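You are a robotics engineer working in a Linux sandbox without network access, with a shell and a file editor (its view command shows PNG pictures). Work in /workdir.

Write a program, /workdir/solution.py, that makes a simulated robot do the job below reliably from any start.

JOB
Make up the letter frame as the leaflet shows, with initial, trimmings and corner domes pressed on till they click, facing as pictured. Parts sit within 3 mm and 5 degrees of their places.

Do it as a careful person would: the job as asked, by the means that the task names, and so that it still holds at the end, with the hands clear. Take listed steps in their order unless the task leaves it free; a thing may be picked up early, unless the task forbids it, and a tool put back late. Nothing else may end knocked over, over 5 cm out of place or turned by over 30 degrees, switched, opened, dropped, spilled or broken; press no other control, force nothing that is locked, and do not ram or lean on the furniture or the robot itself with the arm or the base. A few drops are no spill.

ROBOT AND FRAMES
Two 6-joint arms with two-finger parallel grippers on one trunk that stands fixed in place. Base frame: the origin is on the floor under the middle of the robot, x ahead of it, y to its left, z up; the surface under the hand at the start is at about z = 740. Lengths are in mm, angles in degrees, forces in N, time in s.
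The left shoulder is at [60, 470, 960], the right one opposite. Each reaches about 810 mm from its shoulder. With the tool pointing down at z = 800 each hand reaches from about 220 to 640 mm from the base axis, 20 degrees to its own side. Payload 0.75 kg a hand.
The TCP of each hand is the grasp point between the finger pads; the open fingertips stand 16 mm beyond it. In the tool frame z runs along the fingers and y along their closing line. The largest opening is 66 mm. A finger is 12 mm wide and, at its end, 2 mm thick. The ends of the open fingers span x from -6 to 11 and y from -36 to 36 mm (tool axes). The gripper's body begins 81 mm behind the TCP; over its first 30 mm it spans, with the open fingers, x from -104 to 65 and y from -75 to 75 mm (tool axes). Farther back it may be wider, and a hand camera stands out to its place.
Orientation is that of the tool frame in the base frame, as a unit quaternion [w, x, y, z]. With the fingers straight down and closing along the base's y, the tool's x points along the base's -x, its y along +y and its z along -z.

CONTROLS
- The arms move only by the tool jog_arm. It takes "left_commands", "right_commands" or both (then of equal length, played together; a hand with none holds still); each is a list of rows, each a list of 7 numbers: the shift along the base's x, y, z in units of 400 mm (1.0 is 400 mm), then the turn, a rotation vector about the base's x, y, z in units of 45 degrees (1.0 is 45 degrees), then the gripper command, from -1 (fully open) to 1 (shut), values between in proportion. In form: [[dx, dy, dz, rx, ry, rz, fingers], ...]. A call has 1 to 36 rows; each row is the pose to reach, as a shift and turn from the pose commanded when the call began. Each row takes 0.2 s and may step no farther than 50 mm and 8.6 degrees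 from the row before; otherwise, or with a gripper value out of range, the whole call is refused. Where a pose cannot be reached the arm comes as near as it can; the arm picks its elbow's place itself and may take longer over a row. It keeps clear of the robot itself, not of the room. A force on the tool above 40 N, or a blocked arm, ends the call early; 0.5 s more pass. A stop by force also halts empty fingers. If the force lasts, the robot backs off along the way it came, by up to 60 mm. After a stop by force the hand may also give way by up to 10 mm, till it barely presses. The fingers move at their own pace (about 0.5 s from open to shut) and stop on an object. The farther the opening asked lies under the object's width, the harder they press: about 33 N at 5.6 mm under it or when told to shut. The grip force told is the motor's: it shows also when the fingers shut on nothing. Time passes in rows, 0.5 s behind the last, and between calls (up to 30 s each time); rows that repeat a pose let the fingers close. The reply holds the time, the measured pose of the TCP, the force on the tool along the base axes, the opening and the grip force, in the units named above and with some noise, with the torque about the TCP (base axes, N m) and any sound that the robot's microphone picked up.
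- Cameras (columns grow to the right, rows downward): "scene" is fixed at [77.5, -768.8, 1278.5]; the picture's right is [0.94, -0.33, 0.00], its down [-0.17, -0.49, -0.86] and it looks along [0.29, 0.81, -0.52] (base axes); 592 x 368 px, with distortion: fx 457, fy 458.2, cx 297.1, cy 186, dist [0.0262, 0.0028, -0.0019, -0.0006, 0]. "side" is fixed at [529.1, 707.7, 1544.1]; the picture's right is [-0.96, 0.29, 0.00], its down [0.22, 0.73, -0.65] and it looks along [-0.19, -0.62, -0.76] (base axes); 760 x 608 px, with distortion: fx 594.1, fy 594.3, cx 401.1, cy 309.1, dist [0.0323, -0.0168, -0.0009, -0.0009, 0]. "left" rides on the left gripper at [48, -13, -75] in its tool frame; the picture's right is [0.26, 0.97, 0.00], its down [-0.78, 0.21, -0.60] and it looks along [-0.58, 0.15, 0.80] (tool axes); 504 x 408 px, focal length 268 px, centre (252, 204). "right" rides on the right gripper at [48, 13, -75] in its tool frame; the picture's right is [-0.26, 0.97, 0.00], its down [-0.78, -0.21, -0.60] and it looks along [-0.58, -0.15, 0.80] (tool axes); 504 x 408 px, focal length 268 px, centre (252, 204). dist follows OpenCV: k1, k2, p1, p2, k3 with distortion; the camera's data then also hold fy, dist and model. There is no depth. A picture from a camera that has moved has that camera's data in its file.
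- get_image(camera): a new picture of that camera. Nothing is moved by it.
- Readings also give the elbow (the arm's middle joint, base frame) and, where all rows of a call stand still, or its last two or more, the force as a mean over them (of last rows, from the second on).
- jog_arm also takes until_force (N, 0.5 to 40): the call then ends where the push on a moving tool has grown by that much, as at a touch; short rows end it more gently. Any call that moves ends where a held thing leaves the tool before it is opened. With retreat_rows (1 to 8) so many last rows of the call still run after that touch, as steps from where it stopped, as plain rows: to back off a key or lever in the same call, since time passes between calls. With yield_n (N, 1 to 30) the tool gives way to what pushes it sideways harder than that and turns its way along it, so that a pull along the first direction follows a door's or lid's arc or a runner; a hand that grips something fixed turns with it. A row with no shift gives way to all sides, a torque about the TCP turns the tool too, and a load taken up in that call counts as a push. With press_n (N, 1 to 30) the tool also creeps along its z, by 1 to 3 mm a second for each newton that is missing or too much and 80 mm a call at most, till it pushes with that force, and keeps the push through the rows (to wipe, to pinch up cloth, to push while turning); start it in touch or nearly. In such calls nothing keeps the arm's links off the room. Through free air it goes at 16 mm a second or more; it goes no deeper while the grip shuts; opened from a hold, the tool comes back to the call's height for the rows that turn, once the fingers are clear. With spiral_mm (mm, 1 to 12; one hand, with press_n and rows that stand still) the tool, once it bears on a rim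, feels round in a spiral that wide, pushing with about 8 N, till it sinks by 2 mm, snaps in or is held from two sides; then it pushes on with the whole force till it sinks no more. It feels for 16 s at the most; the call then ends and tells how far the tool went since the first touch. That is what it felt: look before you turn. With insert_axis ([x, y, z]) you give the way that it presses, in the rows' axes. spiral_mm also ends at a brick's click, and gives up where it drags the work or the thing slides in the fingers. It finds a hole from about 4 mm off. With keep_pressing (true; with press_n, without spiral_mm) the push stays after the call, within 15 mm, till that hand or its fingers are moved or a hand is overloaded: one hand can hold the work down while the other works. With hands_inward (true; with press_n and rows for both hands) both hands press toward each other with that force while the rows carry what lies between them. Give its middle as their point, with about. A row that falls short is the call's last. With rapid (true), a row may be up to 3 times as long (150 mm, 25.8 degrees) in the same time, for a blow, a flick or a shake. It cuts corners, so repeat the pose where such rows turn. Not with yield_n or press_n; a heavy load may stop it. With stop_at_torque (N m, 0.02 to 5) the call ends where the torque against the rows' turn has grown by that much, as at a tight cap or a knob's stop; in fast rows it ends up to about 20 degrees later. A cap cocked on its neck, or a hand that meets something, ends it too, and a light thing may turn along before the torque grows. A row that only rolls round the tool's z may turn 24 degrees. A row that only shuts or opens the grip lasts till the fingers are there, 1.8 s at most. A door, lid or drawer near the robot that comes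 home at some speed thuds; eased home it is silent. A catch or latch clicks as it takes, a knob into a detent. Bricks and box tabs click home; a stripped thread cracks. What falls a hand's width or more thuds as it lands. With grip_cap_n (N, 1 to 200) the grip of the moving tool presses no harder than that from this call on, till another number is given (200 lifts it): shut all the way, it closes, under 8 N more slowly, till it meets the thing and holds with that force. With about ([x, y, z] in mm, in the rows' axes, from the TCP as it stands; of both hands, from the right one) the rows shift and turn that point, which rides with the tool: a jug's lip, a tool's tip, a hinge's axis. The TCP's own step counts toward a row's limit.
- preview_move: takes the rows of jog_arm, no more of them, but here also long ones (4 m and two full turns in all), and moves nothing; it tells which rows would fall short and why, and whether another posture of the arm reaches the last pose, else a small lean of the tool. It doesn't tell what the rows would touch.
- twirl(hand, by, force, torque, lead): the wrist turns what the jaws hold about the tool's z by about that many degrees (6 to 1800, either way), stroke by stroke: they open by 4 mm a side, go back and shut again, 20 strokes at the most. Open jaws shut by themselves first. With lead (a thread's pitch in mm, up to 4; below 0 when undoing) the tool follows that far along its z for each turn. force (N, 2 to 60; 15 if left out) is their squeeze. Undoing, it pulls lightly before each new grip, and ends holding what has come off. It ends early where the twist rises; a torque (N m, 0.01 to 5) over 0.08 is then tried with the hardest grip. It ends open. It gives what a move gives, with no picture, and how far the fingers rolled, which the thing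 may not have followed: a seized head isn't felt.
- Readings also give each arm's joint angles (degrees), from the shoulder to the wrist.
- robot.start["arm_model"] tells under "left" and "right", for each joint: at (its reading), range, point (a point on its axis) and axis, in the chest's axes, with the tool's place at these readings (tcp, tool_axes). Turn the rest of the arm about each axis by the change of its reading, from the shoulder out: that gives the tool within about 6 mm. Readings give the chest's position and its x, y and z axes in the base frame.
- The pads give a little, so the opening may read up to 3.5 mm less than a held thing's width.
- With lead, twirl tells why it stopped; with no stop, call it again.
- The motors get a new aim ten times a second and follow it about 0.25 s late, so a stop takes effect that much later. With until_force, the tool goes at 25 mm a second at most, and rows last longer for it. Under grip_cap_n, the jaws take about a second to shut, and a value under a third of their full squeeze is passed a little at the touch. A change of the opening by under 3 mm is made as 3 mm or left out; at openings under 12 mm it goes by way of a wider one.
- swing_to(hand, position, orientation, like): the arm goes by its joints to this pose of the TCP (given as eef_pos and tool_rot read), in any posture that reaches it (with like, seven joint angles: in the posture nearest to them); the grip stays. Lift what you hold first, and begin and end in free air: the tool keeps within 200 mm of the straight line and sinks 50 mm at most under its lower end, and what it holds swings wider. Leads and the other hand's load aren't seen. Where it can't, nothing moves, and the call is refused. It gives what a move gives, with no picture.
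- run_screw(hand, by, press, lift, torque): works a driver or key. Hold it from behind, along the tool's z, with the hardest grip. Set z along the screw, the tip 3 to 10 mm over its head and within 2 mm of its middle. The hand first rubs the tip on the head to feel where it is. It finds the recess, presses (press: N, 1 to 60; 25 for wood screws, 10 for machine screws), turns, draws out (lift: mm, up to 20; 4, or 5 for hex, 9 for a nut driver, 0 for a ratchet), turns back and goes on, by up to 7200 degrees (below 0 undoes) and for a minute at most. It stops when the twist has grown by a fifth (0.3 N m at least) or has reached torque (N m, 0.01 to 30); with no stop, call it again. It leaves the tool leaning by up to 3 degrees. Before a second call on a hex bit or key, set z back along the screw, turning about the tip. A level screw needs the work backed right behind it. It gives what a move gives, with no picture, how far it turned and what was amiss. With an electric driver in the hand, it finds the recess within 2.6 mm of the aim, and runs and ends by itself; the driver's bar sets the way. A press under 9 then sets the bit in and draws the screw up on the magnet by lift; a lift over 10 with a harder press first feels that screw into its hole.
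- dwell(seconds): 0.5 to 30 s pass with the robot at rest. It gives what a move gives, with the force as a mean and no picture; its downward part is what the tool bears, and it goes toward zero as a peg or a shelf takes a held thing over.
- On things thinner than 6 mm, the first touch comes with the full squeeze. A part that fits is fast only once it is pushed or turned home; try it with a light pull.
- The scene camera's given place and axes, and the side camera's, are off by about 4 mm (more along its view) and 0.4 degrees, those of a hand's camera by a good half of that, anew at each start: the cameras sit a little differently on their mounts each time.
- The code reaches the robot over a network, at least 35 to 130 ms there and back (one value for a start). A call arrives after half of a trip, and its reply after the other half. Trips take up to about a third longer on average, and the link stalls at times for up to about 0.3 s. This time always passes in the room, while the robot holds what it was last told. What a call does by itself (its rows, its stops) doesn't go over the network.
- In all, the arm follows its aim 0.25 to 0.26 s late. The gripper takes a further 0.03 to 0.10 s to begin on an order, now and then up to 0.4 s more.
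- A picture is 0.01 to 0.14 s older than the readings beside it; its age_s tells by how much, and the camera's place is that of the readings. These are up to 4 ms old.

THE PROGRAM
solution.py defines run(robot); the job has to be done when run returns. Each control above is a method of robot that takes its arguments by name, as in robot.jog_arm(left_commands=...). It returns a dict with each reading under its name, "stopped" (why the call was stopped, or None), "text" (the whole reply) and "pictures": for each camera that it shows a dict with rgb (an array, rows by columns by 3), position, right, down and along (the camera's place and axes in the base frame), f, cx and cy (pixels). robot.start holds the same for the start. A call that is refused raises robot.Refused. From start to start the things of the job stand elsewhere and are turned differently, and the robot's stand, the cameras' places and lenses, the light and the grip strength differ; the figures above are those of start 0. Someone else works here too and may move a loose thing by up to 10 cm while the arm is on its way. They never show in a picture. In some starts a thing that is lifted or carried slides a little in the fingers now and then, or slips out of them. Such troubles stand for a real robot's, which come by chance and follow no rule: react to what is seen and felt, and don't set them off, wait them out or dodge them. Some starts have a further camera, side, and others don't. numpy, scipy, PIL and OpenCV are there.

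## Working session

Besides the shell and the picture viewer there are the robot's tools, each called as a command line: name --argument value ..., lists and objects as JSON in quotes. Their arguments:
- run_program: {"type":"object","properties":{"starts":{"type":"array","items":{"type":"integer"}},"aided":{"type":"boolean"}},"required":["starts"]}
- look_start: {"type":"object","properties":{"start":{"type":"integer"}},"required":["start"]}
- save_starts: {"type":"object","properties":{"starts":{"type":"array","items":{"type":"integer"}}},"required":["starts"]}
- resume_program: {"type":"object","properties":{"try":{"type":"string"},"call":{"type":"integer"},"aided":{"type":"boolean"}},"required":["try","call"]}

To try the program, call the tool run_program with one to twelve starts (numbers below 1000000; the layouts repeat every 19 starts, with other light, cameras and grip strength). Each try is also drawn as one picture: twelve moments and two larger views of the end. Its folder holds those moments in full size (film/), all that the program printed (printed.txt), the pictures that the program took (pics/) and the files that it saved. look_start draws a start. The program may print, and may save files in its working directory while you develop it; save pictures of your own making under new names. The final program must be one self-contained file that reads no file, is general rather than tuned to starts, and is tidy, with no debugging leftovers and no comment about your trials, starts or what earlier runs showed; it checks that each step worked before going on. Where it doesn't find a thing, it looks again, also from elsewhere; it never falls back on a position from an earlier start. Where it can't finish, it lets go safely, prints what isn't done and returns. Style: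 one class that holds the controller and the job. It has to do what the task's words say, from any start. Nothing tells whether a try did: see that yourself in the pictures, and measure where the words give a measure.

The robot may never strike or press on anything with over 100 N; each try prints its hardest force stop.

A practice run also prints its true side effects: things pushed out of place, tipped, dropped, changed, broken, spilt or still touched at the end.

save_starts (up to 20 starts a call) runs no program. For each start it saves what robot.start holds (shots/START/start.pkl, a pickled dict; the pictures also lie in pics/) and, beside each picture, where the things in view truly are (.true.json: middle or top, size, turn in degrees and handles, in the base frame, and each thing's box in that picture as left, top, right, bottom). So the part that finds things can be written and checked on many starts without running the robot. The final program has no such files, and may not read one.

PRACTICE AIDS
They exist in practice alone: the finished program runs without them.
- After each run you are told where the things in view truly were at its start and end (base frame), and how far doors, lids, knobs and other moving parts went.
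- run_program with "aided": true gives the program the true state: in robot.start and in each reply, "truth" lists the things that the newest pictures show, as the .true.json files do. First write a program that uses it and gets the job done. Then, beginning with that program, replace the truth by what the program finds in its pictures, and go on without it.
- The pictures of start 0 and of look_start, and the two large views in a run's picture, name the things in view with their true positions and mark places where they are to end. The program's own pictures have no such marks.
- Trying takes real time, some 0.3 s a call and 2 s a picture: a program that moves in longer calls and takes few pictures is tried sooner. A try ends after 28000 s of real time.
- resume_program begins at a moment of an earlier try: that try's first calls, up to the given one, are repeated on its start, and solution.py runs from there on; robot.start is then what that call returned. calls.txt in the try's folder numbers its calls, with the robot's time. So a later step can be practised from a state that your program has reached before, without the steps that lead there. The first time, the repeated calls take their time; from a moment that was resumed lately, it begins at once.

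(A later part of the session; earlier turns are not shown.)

```bash
cd /workdir; ls; wc -l src/*; cat mk.sh; cat src/a_head.py src/b_kit.py
```

```text
ba.pkl
ba.py
base.py
beads.pkl
boards.pkl
cal0.pkl
charts.pkl
dry.py
dv.py
e1.py
e2.py
e3.py
e4.py
e5.py
e6.py
ed.py
errs.pkl
final_v10.py
fly.pkl
geo.py
inst.py
k.pkl
kin.py
lib.py
lib_old.py
mk.sh
mock.py
mock.txt
mont.py
p1.py
p1.txt
p2.txt
pics
placed.pkl
plans.py
r66.pkl
raw.py
recal.py
replay.py
resume.py
resume2.py
resume3.py
runs
sheet.py
shots
shp.py
shp0.pkl
shp1.pkl
shp2.pkl
shp2.py
shp3.pkl
solution.py
src
src_v1
src_v10
src_v2
src_v3
src_v4
src_v5
src_v6
src_v7
src_v8
src_v9
st.py
start0
strip.py
t.png
t1.py
t10.py
t100.py
t101.py
t102.py
t103.py
t104.py
t105.py
t106.py
t107.py
t108.py
t109.py
t11.py
t110.py
t111.py
t112.py
t113.py
t114.py
t115.py
t116.py
t117.py
t118.py
t119.py
t12.py
t120.py
t121.py
t122.py
t123.py
t124.py
t125.py
t13.py
t130.py
t131.py
t132.py
t133.py
t134.py
t14.py
t15.py
t16.py
t17.py
t18.py
t19.py
t2.py
t20.py
t21.py
t22.py
t23.py
t24.py
t25.py
t26.py
t27.py
t3.py
t30.py
t31.py
t32.py
t33.py
t34.py
t35.py
t36.py
t37.py
t38.py
t39.py
t4.py
t40.py
t41.py
t42.py
t43.py
t44.py
t45.py
t46.py
t47.py
t5.py
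t50.py
t51.py
t52.py
t53.py
t54.py
t6.py
t60.py
t61.py
t62.py
t63.py
t64.py
t65.py
t66.py
t67.py
t68.py
t69.py
t7.py
t70.py
t71.py
t72.py
t73.py
t8.py
t80.py
t81.py
t82.py
t83.py
t84.py
t85.py
t86.py
t87.py
t88.py
t89.py
t9.py
t90.py
t91.py
t92.py
t93.py
t94.py
t95.py
t96.py
t97.py
t98.py
t99.py
tq.py
tr.py
tru.py
v
v.png
v1.png
why.py
x_few.py
x_one.py
x_sus.py
x_twist.py
   214 src/a_head.py
   267 src/b_kit.py
   369 src/c_vision.py
   357 src/d_motion.py
    76 src/dev.py
    29 src/e10.py
     4 src/e11.py
     5 src/e12.py
    23 src/e13.py
    39 src/e14.py
    16 src/e15.py
    15 src/e16.py
    20 src/e17.py
    15 src/e18.py
     5 src/e19.py
    34 src/e7.py
     8 src/e8.py
    17 src/e9.py
   663 src/e_job.py
    95 src/x0.py
    55 src/x1.py
     4 src/z_run.py
  2330 total
#!/bin/bash
# mk.sh [experiment]: builds solution.py
cd /workdir/src
if [ -z "$1" ]; then cat a_head.py b_kit.py c_vision.py d_motion.py e_job.py z_run.py > ../solution.py
else cat a_head.py b_kit.py c_vision.py d_motion.py $(ls e_job.py 2>/dev/null) dev.py $1 > ../solution.py; fi
cat a_head.py b_kit.py c_vision.py d_motion.py $(ls e_job.py 2>/dev/null) > ../lib.py
"""Makes up the rose letter frame with two soft arms and their hand cameras.

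The arms are first calibrated on the pegs of the board. Each part is then found by its colour,
measured by fitting its outline, gripped, measured again in the fingers, set on its peg and
pressed home. Lengths are in mm, angles in degrees, forces in N; poses are 4 x 4 matrices.
"""
from itertools import product
from types import SimpleNamespace as Record

import cv2
import numpy as np
from scipy.optimize import least_squares
from scipy.spatial import ConvexHull
from scipy.spatial.transform import Rotation


# ---------------------------------------------------------------- geometry

def turn(axis, degrees):
    """Pose(s) turned about the x, y or z axis (0, 1, 2)."""
    angle = np.radians(degrees)
    pose = np.broadcast_to(np.eye(4), np.shape(angle) + (4, 4)).copy()
    i, j = (axis + 1) % 3, (axis + 2) % 3
    pose[..., i, i] = pose[..., j, j] = np.cos(angle)
    pose[..., j, i], pose[..., i, j] = np.sin(angle), -np.sin(angle)
    return pose


def shift(x=0., y=0., z=0.):
    """Pose(s) moved without a turn."""
    offset = np.stack(np.broadcast_arrays(x, y, z), -1)
    pose = np.broadcast_to(np.eye(4), offset.shape[:-1] + (4, 4)).copy()
    pose[..., :3, 3] = offset
    return pose


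def screw(step):
    """Pose from a shift and a rotation vector, six numbers in all."""
    pose = shift(*step[:3])
    pose[:3, :3] = cv2.Rodrigues(np.radians(np.array(step[3:], float)))[0]
    return pose


def rotation_between(start, end):
    """Rotation vector, in the outer axes, that turns one pose into the other."""
    matrix = end[..., :3, :3] @ np.swapaxes(start[..., :3, :3], -1, -2)
    return Rotation.from_matrix(matrix).as_rotvec(degrees=True)


def moved(pose, points):
    return points @ np.swapaxes(pose[..., :3, :3], -1, -2) + pose[..., None, :3, 3]


def spot_of(pose, point):
    return pose[..., :3, :3] @ np.array(point, float) + pose[..., :3, 3]


def flat(x, y, z, yaw):
    return shift(x, y, z) @ turn(2, yaw)


def yaw_of(pose):
    return np.degrees(np.arctan2(pose[..., 1, 0], pose[..., 0, 0]))


def slope_of(pose):
    return np.degrees(np.arccos(np.clip(pose[..., 2, 2], -1, 1)))


def lowest_side(pose):
    """The way, about its own z axis, in which a sloping thing is lowest."""
    return np.degrees(np.arctan2(-pose[2, 1], -pose[2, 0]))


def wrapped(degrees, period=360):
    return (degrees + period / 2) % period - period / 2


inverse = np.linalg.inv
norm = np.linalg.norm


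# ---------------------------------------------------------------- the robot

HANDS = ('left', 'right')
SIDE = {'left': 1, 'right': -1}
SHOULDER = {'left': np.array([60., 470, 960]), 'right': np.array([60., -470, 960])}
JOINT_SIGNS = {'left': np.array([-1, 1, 1, -1, 1, -1]), 'right': np.ones(6)}
ELBOW_OFFSET, LINK, WRIST_TO_TCP = 59.55, 300., 199.7
STIFFNESS = np.array([6e3, 6e3, 7e3, 2e3, 2e3, 2e3])    # N mm for each degree of lag
FULL_OPENING = 66.
JOINT_CEILING = np.array([175, 69.9, 178, 175, 126, 175])
TOUCH_GIVE = .2    # how far the fingertips seem to sink into what they touch
PINCH = np.array([4., 0., 12.])    # the spot between the pads that holds a part, in tool axes
OPEN_TIPS = np.array([[3.3, 33, 16.5], [3.3, -33, 16.5]])
FINGER_ROOT = [(-9, 0, -40.5), (22.7, 14, -40.5), (22.7, 18.6, -40.5), (-9, 18.6, -40.5)]
FINGER_IN_VIEW = [np.array(FINGER_ROOT + corners) for corners in (    # blade and carriage; y counts from the pad
    list(product((-1.6, 8.2), (0, 1.5), [16.5])),
    [(-12, 0, -66), (-10, 30, -42), (31.5, 30, -42), (31.5, 30, -62), (24, 14, -62)])]
CAMERA_MOUNT = {hand: shift(48, -13 * SIDE[hand], -75) @ turn(2, 90 - 15 * SIDE[hand])
                @ turn(0, -36.47) for hand in HANDS}
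# Spread of an arm's unknowns: each joint's offset, sag and run-out; the camera's shift and turn.
ERROR_SPREAD = np.repeat([3., 3., .6, 2.2, 5., .3], [6, 6, 12, 2, 1, 3])


def joint_frames(hand, joints):
    """Frames of the six joints and, last, of the tool."""
    waist = shift(*SHOULDER[hand]) @ turn(2, joints[..., 0])
    upper = waist @ turn(1, joints[..., 1])
    fore = upper @ shift(ELBOW_OFFSET, 0, LINK) @ turn(1, joints[..., 2])
    roll = fore @ shift(z=LINK) @ turn(2, joints[..., 3])
    wrist = roll @ turn(1, joints[..., 4])
    spin = wrist @ turn(2, joints[..., 5])
    return waist, upper, fore, roll, wrist, spin, spin @ shift(z=WRIST_TO_TCP)


def forward(hand, joints):
    return joint_frames(hand, joints)[-1]


def jacobian(hand, joints, point=(0, 0, 0)):
    """Shift (per radian) and turn of a tool point with each joint."""
    *frames, tool = joint_frames(hand, joints)
    tip = spot_of(tool, point)
    axes = [frame[..., :3, axis] for frame, axis in zip(frames, (2, 1, 1, 2, 1, 2))]
    return np.stack([np.concatenate([np.cross(axis, tip - frame[..., :3, 3]), axis], -1)
                     for frame, axis in zip(frames, axes)], -1)


def arm_joints(hand, wrist):
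    """Waist, shoulder and elbow for a place of the wrist; a stretched arm if out of reach."""
    x, y, z = np.moveaxis(wrist - SHOULDER[hand], -1, 0)
    upper, radius = np.hypot(LINK, ELBOW_OFFSET), np.hypot(x, y)
    span = np.clip(np.hypot(radius, z), 10, upper + LINK - 1e-3)
    line = np.arctan2(radius, z)
    shoulder = line - np.arccos((upper ** 2 + span ** 2 - LINK ** 2) / (2 * upper * span))
    shoulder = shoulder - np.arctan2(ELBOW_OFFSET, LINK)
    forearm = line + np.arccos((LINK ** 2 + span ** 2 - upper ** 2) / (2 * LINK * span))
    return np.degrees(np.stack([np.arctan2(y, x), shoulder, forearm - shoulder], -1))


def backward(hand, pose):
    arm = arm_joints(hand, pose[..., :3, 3] - WRIST_TO_TCP * pose[..., :3, 2])
    rest = turn(1, -arm[..., 1] - arm[..., 2]) @ turn(2, -arm[..., 0]) @ pose
    wrist = [np.arctan2(rest[..., 1, 2], rest[..., 0, 2]), np.radians(slope_of(rest)),
             np.arctan2(rest[..., 2, 1], -rest[..., 2, 0])]
    return np.concatenate([arm, np.degrees(np.stack(wrist, -1))], -1)


def joint_error(hand, joints, errors):
    """How far the joints truly lie from their readings."""
    offset, sag, sine, cosine = errors[:24].reshape(4, 6)
    load, angles = jacobian(hand, joints)[..., 2, :] / 1000, np.radians(joints)
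    return offset + sag * load + sine * np.sin(angles) + cosine * np.cos(angles)


def camera_mount(hand, errors):
    return CAMERA_MOUNT[hand] @ screw(errors[24:])


def camera_pose(hand, joints, errors):
    return forward(hand, joints + joint_error(hand, joints, errors)) @ camera_mount(hand, errors)


def play_of_joints(hand, joints):
    """Middle and half width of the band in which friction holds a joint off its command."""
    friction = np.zeros_like(joints) + [.17, .3, .3, .22, .22, .22]
    friction[..., 1] += .0016 * abs(jacobian(hand, joints)[..., 2, 1])
    return friction * [0, -1, 0, 0, 0, 0] - [0, .45, .25, .03, .17, .03], friction


def strain(joints):
    """Cost of a posture; over 100 it is past a joint's limit or has a straight wrist."""
    value = np.concatenate([joints[..., [1]], -joints[..., [2, 4]], abs(joints[..., 3:])], -1)
    easy, limit = np.array([[54, -40, -36, 110, 105, 140], [68.5, -17, -14, 155, 121, 167]])
    share = np.maximum(value - easy, 0) / (limit - easy)
    return (2 * share ** 2 + np.where(share < 1.09, 6 * share ** 12, 100 * share)).sum(-1)


def pointing(heading, tilt):
    """Tool pose about the pinch: fingers tilted from straight down toward a heading."""
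    return turn(2, heading) @ turn(1, 180 - np.asarray(tilt, float)) @ shift(*-PINCH)


def pinch_frame(tool):
    """Level axes at a tool's pinch: x along its heading, y along the fingers' closing line."""
    return flat(*spot_of(tool, PINCH), yaw_of(tool @ turn(2, 90)) - 90)


def tip_drop(tilt):
    """How far the lowest corner of the fingertips lies under the pinch."""
    return 4.5 * np.cos(np.radians(tilt)) + np.sin(np.radians(tilt)) * np.where(tilt > 0, 4.2, -5.6)


def finger_points(opening, side):
    """Points on one finger, from its tip up to its carriage, in tool axes."""
    depths = np.array([0, 4, 9, 15, 22, 30, 42, 57.])
    blade = [(8.2 + .255 * d - across * (9.8 + .385 * d), opening / 2 + out * (1.5 + .3 * d), 16.5 - d)
             for d, across, out in product(depths, (0, .5, 1), (0, 1))]
    carriage = list(product((-10, 31.5), opening / 2 + np.array([0, 15, 30]), (-42, -62)))
    return np.array(blade + carriage) * [1, side, 1]


def hand_points(hand, opening):
    """Points on the fingers, the gripper's body, the block on its back and the camera."""
    body = [*product((-34, 34), (-75, -38, 0, 38, 75), (-81, -111)), *product((-104, -70), (-32, 32), (-95, -140))]
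    camera = [(x, y - 13 * SIDE[hand], z) for x, z in ((55, -69), (65, -83), (41, -80)) for y in (-11, 0, 11)]
    return np.vstack([finger_points(opening, 1), finger_points(opening, -1), body, camera])


def stand_gap(hand, joints):
    """How far the hand, going by its readings, stays off the robot's stand."""
    x, _, z = np.moveaxis(moved(forward(hand, joints), hand_points(hand, FULL_OPENING)) - [170, 0, 830], -1, 0)
    return np.where((x > 0) & (z > 0), np.hypot(x, z), np.maximum(x, z)).min(-1)


# ---------------------------------------------------------------- the kit
# Board axes: u to the right and v away from the robot, from the middle of its top face.
# A part's axes are those of the board once it faces as pictured, from the middle of its underside.

def circle(radius, z, u=0., v=0., count=24):
    angles = np.arange(count) * 2 * np.pi / count
    return np.c_[u + radius * np.cos(angles), v + radius * np.sin(angles), z + 0 * angles]


def lathe(*profile, u=0., v=0.):
    return np.vstack([circle(radius, z, u, v) for radius, z in profile])


def ball(radius, z, v=0.):
    return lathe(*[(radius * np.cos(a), z + radius * np.sin(a)) for a in np.radians(range(-60, 90, 20))], v=v)


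def level_loop(corners, z):
    return np.c_[np.array(corners, float), np.full(len(corners), z)]


def prism(corners, low, high):
    return np.vstack([level_loop(corners, low), level_loop(corners, high)])


def oblong(left, right, half_width):
    return [(left, -half_width), (right, -half_width), (right, half_width), (left, half_width)]


def shape_of(solids, sheets=(), marks=(), tops=(), dotted=False):
    """Convex solids and thin sheets make up the silhouette; marks (loops) and tops (solids) lie on it."""
    return Record(solids=list(solids), sheets=list(sheets), marks=list(marks), tops=list(tops), dotted=dotted,
                  edges=None)


def rose_shape(radii, heights, bud):
    rim = circle(np.array(radii), np.array(heights), count=len(radii))
    return shape_of([lathe((7.5, 0), (7.5, 8)), lathe(*bud, u=-.5)], [rim])


def moulding_shape(length, lap):
    """A strip with a hole in each half-lapped end; lap gives the heights of those ends."""
    end = length / 2
    steps = np.linspace(22 - end, end - 22, 5)
    body = [prism(oblong(left, right, 11), 0, 12) for left, right in zip(steps, steps[1:])]
    laps = [prism(oblong(side * end, side * (end - 22), 11), *lap) for side in (1, -1)]
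    top = end if lap[1] == 12 else end - 22
    holes = [circle(2.8, lap[1], side * (end - 11)) for side in (1, -1)]
    return shape_of(body + laps, marks=[level_loop(oblong(-top, top, 11), 12)] + holes)


LARGE_ROSE = rose_shape(
    [16.6, 15.8, 15.5, 16.3, 16.4, 16.3, 16.6, 16.6, 15, 12.8, 14.6, 15.2, 15.8, 16.1, 16.3, 16.1, 15.3, 13.8, 13.6,
     15, 16.5, 17.6, 18.4, 19, 18.7, 18, 16.1, 15.4, 15.7, 15.7, 15.5, 15.2, 15.1, 14.3, 14, 16.1, 17.2, 17.9, 17.9,
     17.3],
    [13.4, 13.1, 11.8, 10.8, 10.9, 12.5, 14.4, 14.9, 13.9, 12.6, 12.4, 13.3, 13.8, 13.5, 12.9, 12.7, 12.5, 11.9, 11.3,
     11.4, 11.5, 11.7, 12.5, 13.1, 13, 12.9, 12.4, 11.9, 12.8, 14.2, 15.1, 15.2, 15.2, 14.5, 12.3, 11.1, 12.6, 14.2,
     14.4, 13.7],
    [(12, 17.3), (5, 21)])
MEDIUM_ROSE = rose_shape(
    [14.4, 15.7, 16.4, 16.4, 16, 15.6, 14.7, 14.8, 16, 16.2, 15.7, 14.7, 13.9, 13.3, 12.2, 12.9, 14.3, 15.3, 16.2, 17,
     17.1, 16.3, 14.9, 12.8, 13.4, 15.4, 16.9, 17.1, 16.6, 16.3, 16.1, 14.7, 13.9, 15.2, 16, 16.3, 16.4, 16.2, 15.2,
     13.9],
    [11.1, 11.7, 12.5, 12.9, 12.9, 13, 12.5, 11.1, 11.1, 11.7, 11.9, 11.9, 11.9, 12.1, 11.8, 10.7, 10.6, 11.5, 12.5,
     13.3, 13.8, 13.8, 13.4, 12.6, 11.6, 11.4, 12.1, 12.9, 13.6, 14, 13.9, 13, 11.7, 11.9, 12.5, 12.6, 12.5, 12.3, 12,
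     11.6],
    [(9.3, 18), (3, 19.5)])
SMALL_ROSE = rose_shape(
    [12.2, 10.9, 12.4, 13.5, 13.9, 13.7, 13.5, 13.4, 13, 11.9, 10.5, 11.7, 13.2, 14.1, 14.3, 14, 13.4, 12.7, 11.9,
     12.2, 13.2, 13.7, 13.9, 13.8, 13.3, 12.4, 13.6, 14.1, 13.8, 13.9, 14.1, 14, 13.7, 12.3, 11.9, 12.9, 13.2, 13.3,
     13.3, 13],
    [12.2, 11.8, 11.3, 11.3, 11.3, 11.6, 12.4, 13, 12.7, 11.7, 10.9, 11.1, 12, 12.9, 13.3, 13.6, 13.6, 13.6, 13.2,
     12.4, 12, 12.2, 12.5, 12.6, 12.4, 12, 11.5, 11.6, 11.6, 11.3, 11.4, 12, 12.4, 11.9, 11, 10.9, 11, 11.2, 11.6,
     12],
    [(10, 15.5), (6, 18.5)])
LEAF = np.array([(2, 5.1, 9.4), (5.6, 12.3, 10.3), (10.2, 15.3, 11.1), (16.7, 16.6, 11.9), (21.9, 17.1, 12.5),
                 (19.5, 10.3, 11.6), (16.5, 5.5, 11.4), (19.9, 4.5, 13.2)])
SPRIG = shape_of([lathe((7.4, 0), (7.4, 9)), ball(5.7, 12.2)],
                 [np.vstack([LEAF, (27.4, 0, 14.7), LEAF[::-1] * [1, -1, 1]])], tops=[ball(5.7, 12.2)])
WING, *PEARLS = [np.c_[loop, 9.8 + .32 * np.array(loop)[:, 0]] for loop in [
    [(3, 5.3), (5.3, 10.1), (9.7, 12.8), (13.7, 14.3), (17.3, 14.2), (19.3, 12.2), (19.3, 9.4), (17.6, 5.8),
     (13.7, 2.8), (8.4, -.4), (11.6, -3.8), (14.1, -7.4), (13.9, -10.6), (11.5, -12.2), (8, -11.4), (4.3, -9),
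     (3.1, -6.1)],
    *[circle(1.1, 0, u, v)[:, :2] for u, v in ((12.4, 11.1), (15.8, 11.6), (16.3, 8), (10.9, -9))]]]
BUTTERFLY = shape_of([lathe((7.3, 0), (7.3, 9)), np.vstack([ball(2.3, 11.1, 12.5), ball(1.5, 11.1, -10.1)])],
                     [WING, WING * [-1, 1, 1]], [loop * [side, 1, 1] for loop in [WING] + PEARLS for side in (1, -1)])
BEAD_TOP = 11.8
BEAD = shape_of([lathe((8.7, 0), (8.8, 10.3), (7.6, BEAD_TOP))])
DOME = shape_of([lathe((8, 0), (8, 8), (7, 10.5), (4.1, 12.2), (1, 13))])
CARD = shape_of([prism(oblong(-29, 29, 42), 0, 4)], marks=[circle(2.4, 4, -15, v) for v in (22, -22)])
K_ARM = np.array([(-7, 0), (-2.3, 0), (24, 34), (6, 34), (-7, 15.2)])
INITIAL = shape_of([prism(part, 0, 12) for part in (oblong(-23.1, -7, 34), K_ARM, K_ARM * [1, -1])], dotted=True)
LETTER_PRINTS = """
|                     |                     |    .....            |
|    .+++             |                     |    .###+.    .++.   |
|    .##+             |                     |     +##+      ++.   |
|    .##+             |     ......+++.      |     .##+      +.    |
|    .##+             |    ...    .+#++     |      ###.    .+     |
|    .##+             |    ..      +###.    |      +##+    +.     |
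|    .##+             |            .###.    |      +##+   .+      |
|    .##+             |            .###.    |      .###.  +.      |
|    .##+     .+..    |            .###.    |      .###. .+       |
|    .##+     .+.     |            .###.    |       +##+ ..       |
|    .##+     ..      |      ......+###.    |       .###++        |
|    .##+    ..       |    .+++.   .###.    |       .+###.        |
|    .##+   ..        |   .##+.    .###.    |        +##+         |
|    .##+  .++        |   +##+     .###.    |        .##.         |
|    .##+..+##.       |  .###+     .###+    |         #+          |
|    .###+..##+.      |  .###+     .###+    |         +.          |
|    .##+.  .##+      |  .###+     .###+    |        ..           |
|    .+#+    +##.     |   +###.    .###+    |        +.           |
|    .##+    .##+     |   .+##+.....+##+.   |  .    ..            |
|    .##+     +##+    |    ..++..   .....   |  +.  ..             |
|    .+#+.    +##+.   |                     |  .+++.              |
|     ....    .....   |                     |                     |
|                     |                     |                     |"""    # in cells of 0.5 mm
LETTERS = {letter: np.float32([[' .+#'.index(cell) for cell in row.split('|')[column]]
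                               for row in LETTER_PRINTS.splitlines()[1:]]) for column, letter in enumerate('kay', 1)}


def kind_of(name, shape, tint, leeway, grips, **traits):
    """A sort of part. A grip is a spot (u, v, height), its width, its headings, its tilts and a toll.

    Rough grips are not steady enough to set it on its pegs. The tint is its colour against the
    board's green, within a leeway. It looks the same after a turn by its period. It is gripped with
    the fingertips at least so far over its underside (clearance), at one of its rolls and with at
    most this squeeze, may swivel so far in that grip, and is pressed at one of its crowns. The pegs
    that take it stand so high; it may go on to them leaning about the x axis of its hinge, and then
    turns by a share of that lean (veer) as it rights itself. Holes are given where there are two.
    """
    corners = np.vstack(shape.solids + shape.sheets)
    usual = dict(period=360, clearance=2., squeeze=22, swivel=3, clicks=True, peg=7, letter=None, leans=[0],
                 hinge=np.eye(4), crowns=[(0, 0, corners[:, 2].max())], size=2 * norm(corners[:, :2], axis=1).max(),
                 veer=0, rough_grips=[], rolls=[0], holes=[])
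    return Record(name=name, shape=shape, corners=corners, tint=np.array(tint), leeway=np.array(leeway),
                  grips=grips, **{**usual, **traits})


ALL_ROUND, TILTS = range(0, 360, 10), range(-25, 66, 5)


def round_kind(name, shape, width, tint, leeway, widest_at=0, **traits):
    return kind_of(name, shape, tint, leeway, [((0, 0, widest_at), width, ALL_ROUND, TILTS, 0)], **traits)


def stem_grips(headings):
    """Grips on the sprig's stem from behind its leaves."""
    return [(spot_of(turn(2, heading), (-4.5 - abs(heading) / 20, 0, 0)), 14, [heading], tilts,
             toll + (heading / 8) ** 2)
            for heading in headings for tilts, toll in ((range(10, 41, 5), 0), ((0, 45, 50), 6))]


def moulding_kind(name, length, lap):
    grips = [((share * length, 0, 0), 21.5, (0, 180), TILTS, 0) for share in (-.38, -.3, -.2, -.1, 0, .1, .2, .3, .38)]
    return kind_of(name, moulding_shape(length, lap), (.115, .57, .03), (.035, .045, .4), grips,
                   period=180, squeeze=30, clicks=False, peg=19 - lap[0], leans=range(-28, 29, 4),
                   hinge=shift(z=lap[0]), crowns=[(side * (length / 2 - 30), 0, 12) for side in (1, -1)],
                   holes=[(side * (length / 2 - 11), 0, lap[0]) for side in (1, -1)])


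KINDS = {kind.name: kind for kind in [
    kind_of('card', CARD, (.615, -.335, -.15), (.08, .15, .35),
            [((0, v, 0), 57.5, (90, 270), TILTS, 0) for v in range(-30, 31, 15)], clearance=-1., squeeze=12,
            clicks=False, peg=11, leans=range(0, 13, 4), hinge=flat(-15, 0, 0, -90), rolls=range(-8, 9, 4),
            crowns=[(-15, 10, 4), (-15, -10, 4)], holes=[(-15, 22, 0), (-15, -22, 0)]),
    kind_of('initial', INITIAL, (.53, .215, -.54), (.12, .1, .35),
            [((-10.5, 0, 0), 25.5, (90, 270), TILTS, 0), ((-8.5, 22.6, 0), 38, (53, 233), TILTS, 3),
             ((-8.5, -22.6, 0), 38, (127, 307), TILTS, 3)], squeeze=30, crowns=[(-15, 0, 12)],
            holes=[(-15, 22, 0), (-15, -22, 0)]),
    moulding_kind('long moulding', 230, (0, 6)),
    moulding_kind('short moulding', 180, (6, 12)),
    kind_of('butterfly', BUTTERFLY, (.71, -.39, -.5), (.1, .25, .35),
            [((0, 1.5, 13.5), 25.5, (0, 180), range(-15, 31, 5), 0), ((0, 1.5, 13.5), 25.5, (0, 180), (35, 40), 4),
             ((2.7, 1, 15), 40.5, (128, 308), TILTS, 2), ((-2.7, 1, 15), 40.5, (52, 232), TILTS, 2)],
            rough_grips=[((0, 10.8, 16), 39, (90, 270), TILTS, 3)], crowns=[(0, 0, 13)]),
    kind_of('leaf sprig', SPRIG, (-.075, -.105, -.31), (.05, .08, .3), stem_grips([0]),
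            rough_grips=stem_grips([-20, -15, -10, -5, 5, 10, 15, 20]), clearance=1., squeeze=26,
            leans=range(-12, 13, 4), veer=.25),
    round_kind('small rose', SMALL_ROSE, 21.5, (-.28, .445, -.67), (.15, .08, .5), widest_at=11),
    round_kind('medium rose', MEDIUM_ROSE, 23.5, (.6, .575, -.6), (.17, .08, .5), widest_at=11),
    round_kind('large rose', LARGE_ROSE, 27, (.28, .24, -.25), (.07, .12, .4), widest_at=11),
    round_kind('blue bead', BEAD, 17, (-.085, .735, -.08), (.08, .08, .35), squeeze=30, swivel=.01, letter='y'),
    round_kind('white bead', BEAD, 17, (.2, .475, .22), (.06, .08, .25), squeeze=30, swivel=.01, letter='a'),
    round_kind('yellow bead', BEAD, 17, (.33, -.05, .04), (.09, .3, .2), squeeze=30, swivel=.01, letter='k'),
    round_kind('corner dome', DOME, 15, (.45, -.25, -.62), (.1, .25, .4), squeeze=30, swivel=.01, period=0,
               leans=(0, 5, 10))]}

# The leaflet's steps: each part's place (u, v, height, turn) on the board.
STEPS = [('card', 0, 18, 0, 0), ('initial', 0, 18, 4, 0),
         ('yellow bead', -30, -47, 0, 0), ('white bead', 0, -47, 0, 0), ('blue bead', 30, -47, 0, 0),
         ('large rose', 67, 43, 0, 0), ('small rose', 50, 8, 0, 0), ('medium rose', 74, -19, 0, 0),
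         ('small rose', -52, -4, 0, 0), ('large rose', -67, -43, 0, 0),
         ('butterfly', -62, 40, 0, 0), ('leaf sprig', 59, -50, 0, 0),
         ('long moulding', 0, 79, 0, 0), ('long moulding', 0, -79, 0, 0),
         ('short moulding', -104, 0, 0, 90), ('short moulding', 104, 0, 0, 90),
         *[('corner dome', u, v, 12, 0) for v in (79, -79) for u in (-104, 104)]]
TABLE_TOP, TRAY_FLOOR, BOARD_TOP, RISER_TOP = 740., 744., 748., 750.
BOARD_SIZE = (230, 180)
PEGS = np.array([(u, v, 4) for _, u, v, _, _ in STEPS[2:12]] + [(-15, 40, 5.9), (-15, -4, 5.9)])    # their middles
PINS = [(u, v) for _, u, v, _, _ in STEPS[-4:]]
TRAY = kind_of('tray', shape_of([prism(oblong(-115, 115, 125), 0, 0)]), (.245, .585, -.76), (.05, .06, .35), [],
               period=180)
TRAY_RIM = shape_of([prism(oblong(-126, 126, 136), 0, 9)])
RISER = shape_of([prism(oblong(-20, 20, 32), -10, -2)])
TABLE = shape_of([prism([(-425, -245), (600, -245), (600, 240), (-425, 240)], -48, -8)])
BOARD = shape_of([prism(oblong(-115, 115, 90), -8, 0)])
HOLDERS = shape_of([prism(np.sign(pin) * np.array(oblong(88, 134, 23)) + [0, 1.08 * pin[1]], -8, -1) for pin in PINS])
PIN_IN_HOLE = shape_of([lathe((3.2, 0), (3.2, .05)), lathe((2.5, 0), (2.5, 6), (1.5, 7))])
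BACKGROUNDS = np.array([(0, 0, 0), (.165, .505, -.15), TRAY.tint])    # tints of board, table and tray
CARRY_HEIGHT = 44    # over the board; clears everything that lies on the table
MAP_CORNER, MAP_SIZE = np.array([150., -700.]), np.array([640, 1400])


def peg_shape(u, v, height, radius=2.):
    return shape_of([lathe((radius, 0), (radius, height - radius), (.3 * radius, height), u=u, v=v)])


def joined(shapes, poses):
    return shape_of(*[[moved(pose, piece) for shape, pose in zip(shapes, poses) for piece in getattr(shape, sort)]
                      for sort in ('solids', 'sheets', 'marks', 'tops')])


NEARBY = shift([0, 1.5, -1.5, 0, 0], [0, 0, 0, 1.5, -1.5])    # where a fit is started from
PRESS_OFFSETS = [(0, 0), (1.7, 0), (-1.7, 0), (.5, 1.7), (.5, -1.7)]    # along and across the hand's heading


def likeliest_entry(misses):
    """The offset at which to try a peg next, given where the part bore on it and whether it began to sink there."""
    offsets = np.array(list(product(np.arange(-5, 5.1, .5), repeat=2)))
    odds = (1 + (norm(offsets, axis=1) / 2.8) ** 2) ** -3
    for spot, caught in misses:
        distance = norm(offsets - spot, axis=1)
        near = np.exp(-(distance / 2.1) ** 4)
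        odds *= (1 - .8 * np.exp(-(distance / 1.2) ** 4)) * (.15 + (near if caught else 1 - near))
    return offsets[np.argmax(np.exp(-norm(offsets[:, None] - offsets, axis=-1) ** 2) @ odds)]


def footing(part):
    """For a large part that stands on an edge, axes on that edge with x the way it has to fall; else None."""
    if part.kind.size < 60 or not 60 < slope_of(part.pose) < 120:
        return None
    down = turn(2, lowest_side(part.pose))
    return down @ shift((part.kind.corners @ down[:3, 0]).max()) @ turn(1, 90) @ turn(0, 180)


def ways_to_rest(part):
    """How a part may be put down: level or, to right it, so that it falls flat or lies on a side for a new grip."""
    foot = footing(part)
    if foot is not None:
        return [foot @ turn(1, -48) @ inverse(foot)]
    if part.kind.size > 60 or slope_of(part.pose) < 45:
        return [np.eye(4)]
    down = lowest_side(part.pose)
    down += min((wrapped(heading - down, 180) for grip in part.kind.grips for heading in grip[2]), key=abs)
    sides = down + np.array([0, 0, 0, 90, 180, 270])
    ways = turn(2, sides) @ turn(1, [0, 20, 90, 90, 90, 90]) @ turn(2, -sides)
    return shift(z=-moved(ways, part.kind.corners)[..., 2].min(1)) @ ways


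def face_grips(kind, foot):
    """Grips on the top and the underside of a part that stands on an edge."""
    spots = moved(inverse(foot), np.array([*kind.crowns, np.mean(kind.crowns, 0)]) * [1, 1, .5])
    x, y, z, heading, tilt = np.array([(*spot, *angles) for spot, *angles in product(spots, (90, 270), TILTS)]).T
    return Record(poses=foot @ flat(x, y, np.maximum(z, 16), heading) @ pointing(0, tilt), rough=1,
                  widths=np.full(len(x), kind.crowns[0][2]), costs=(tilt / 30) ** 2 + (y / 45) ** 2)
```

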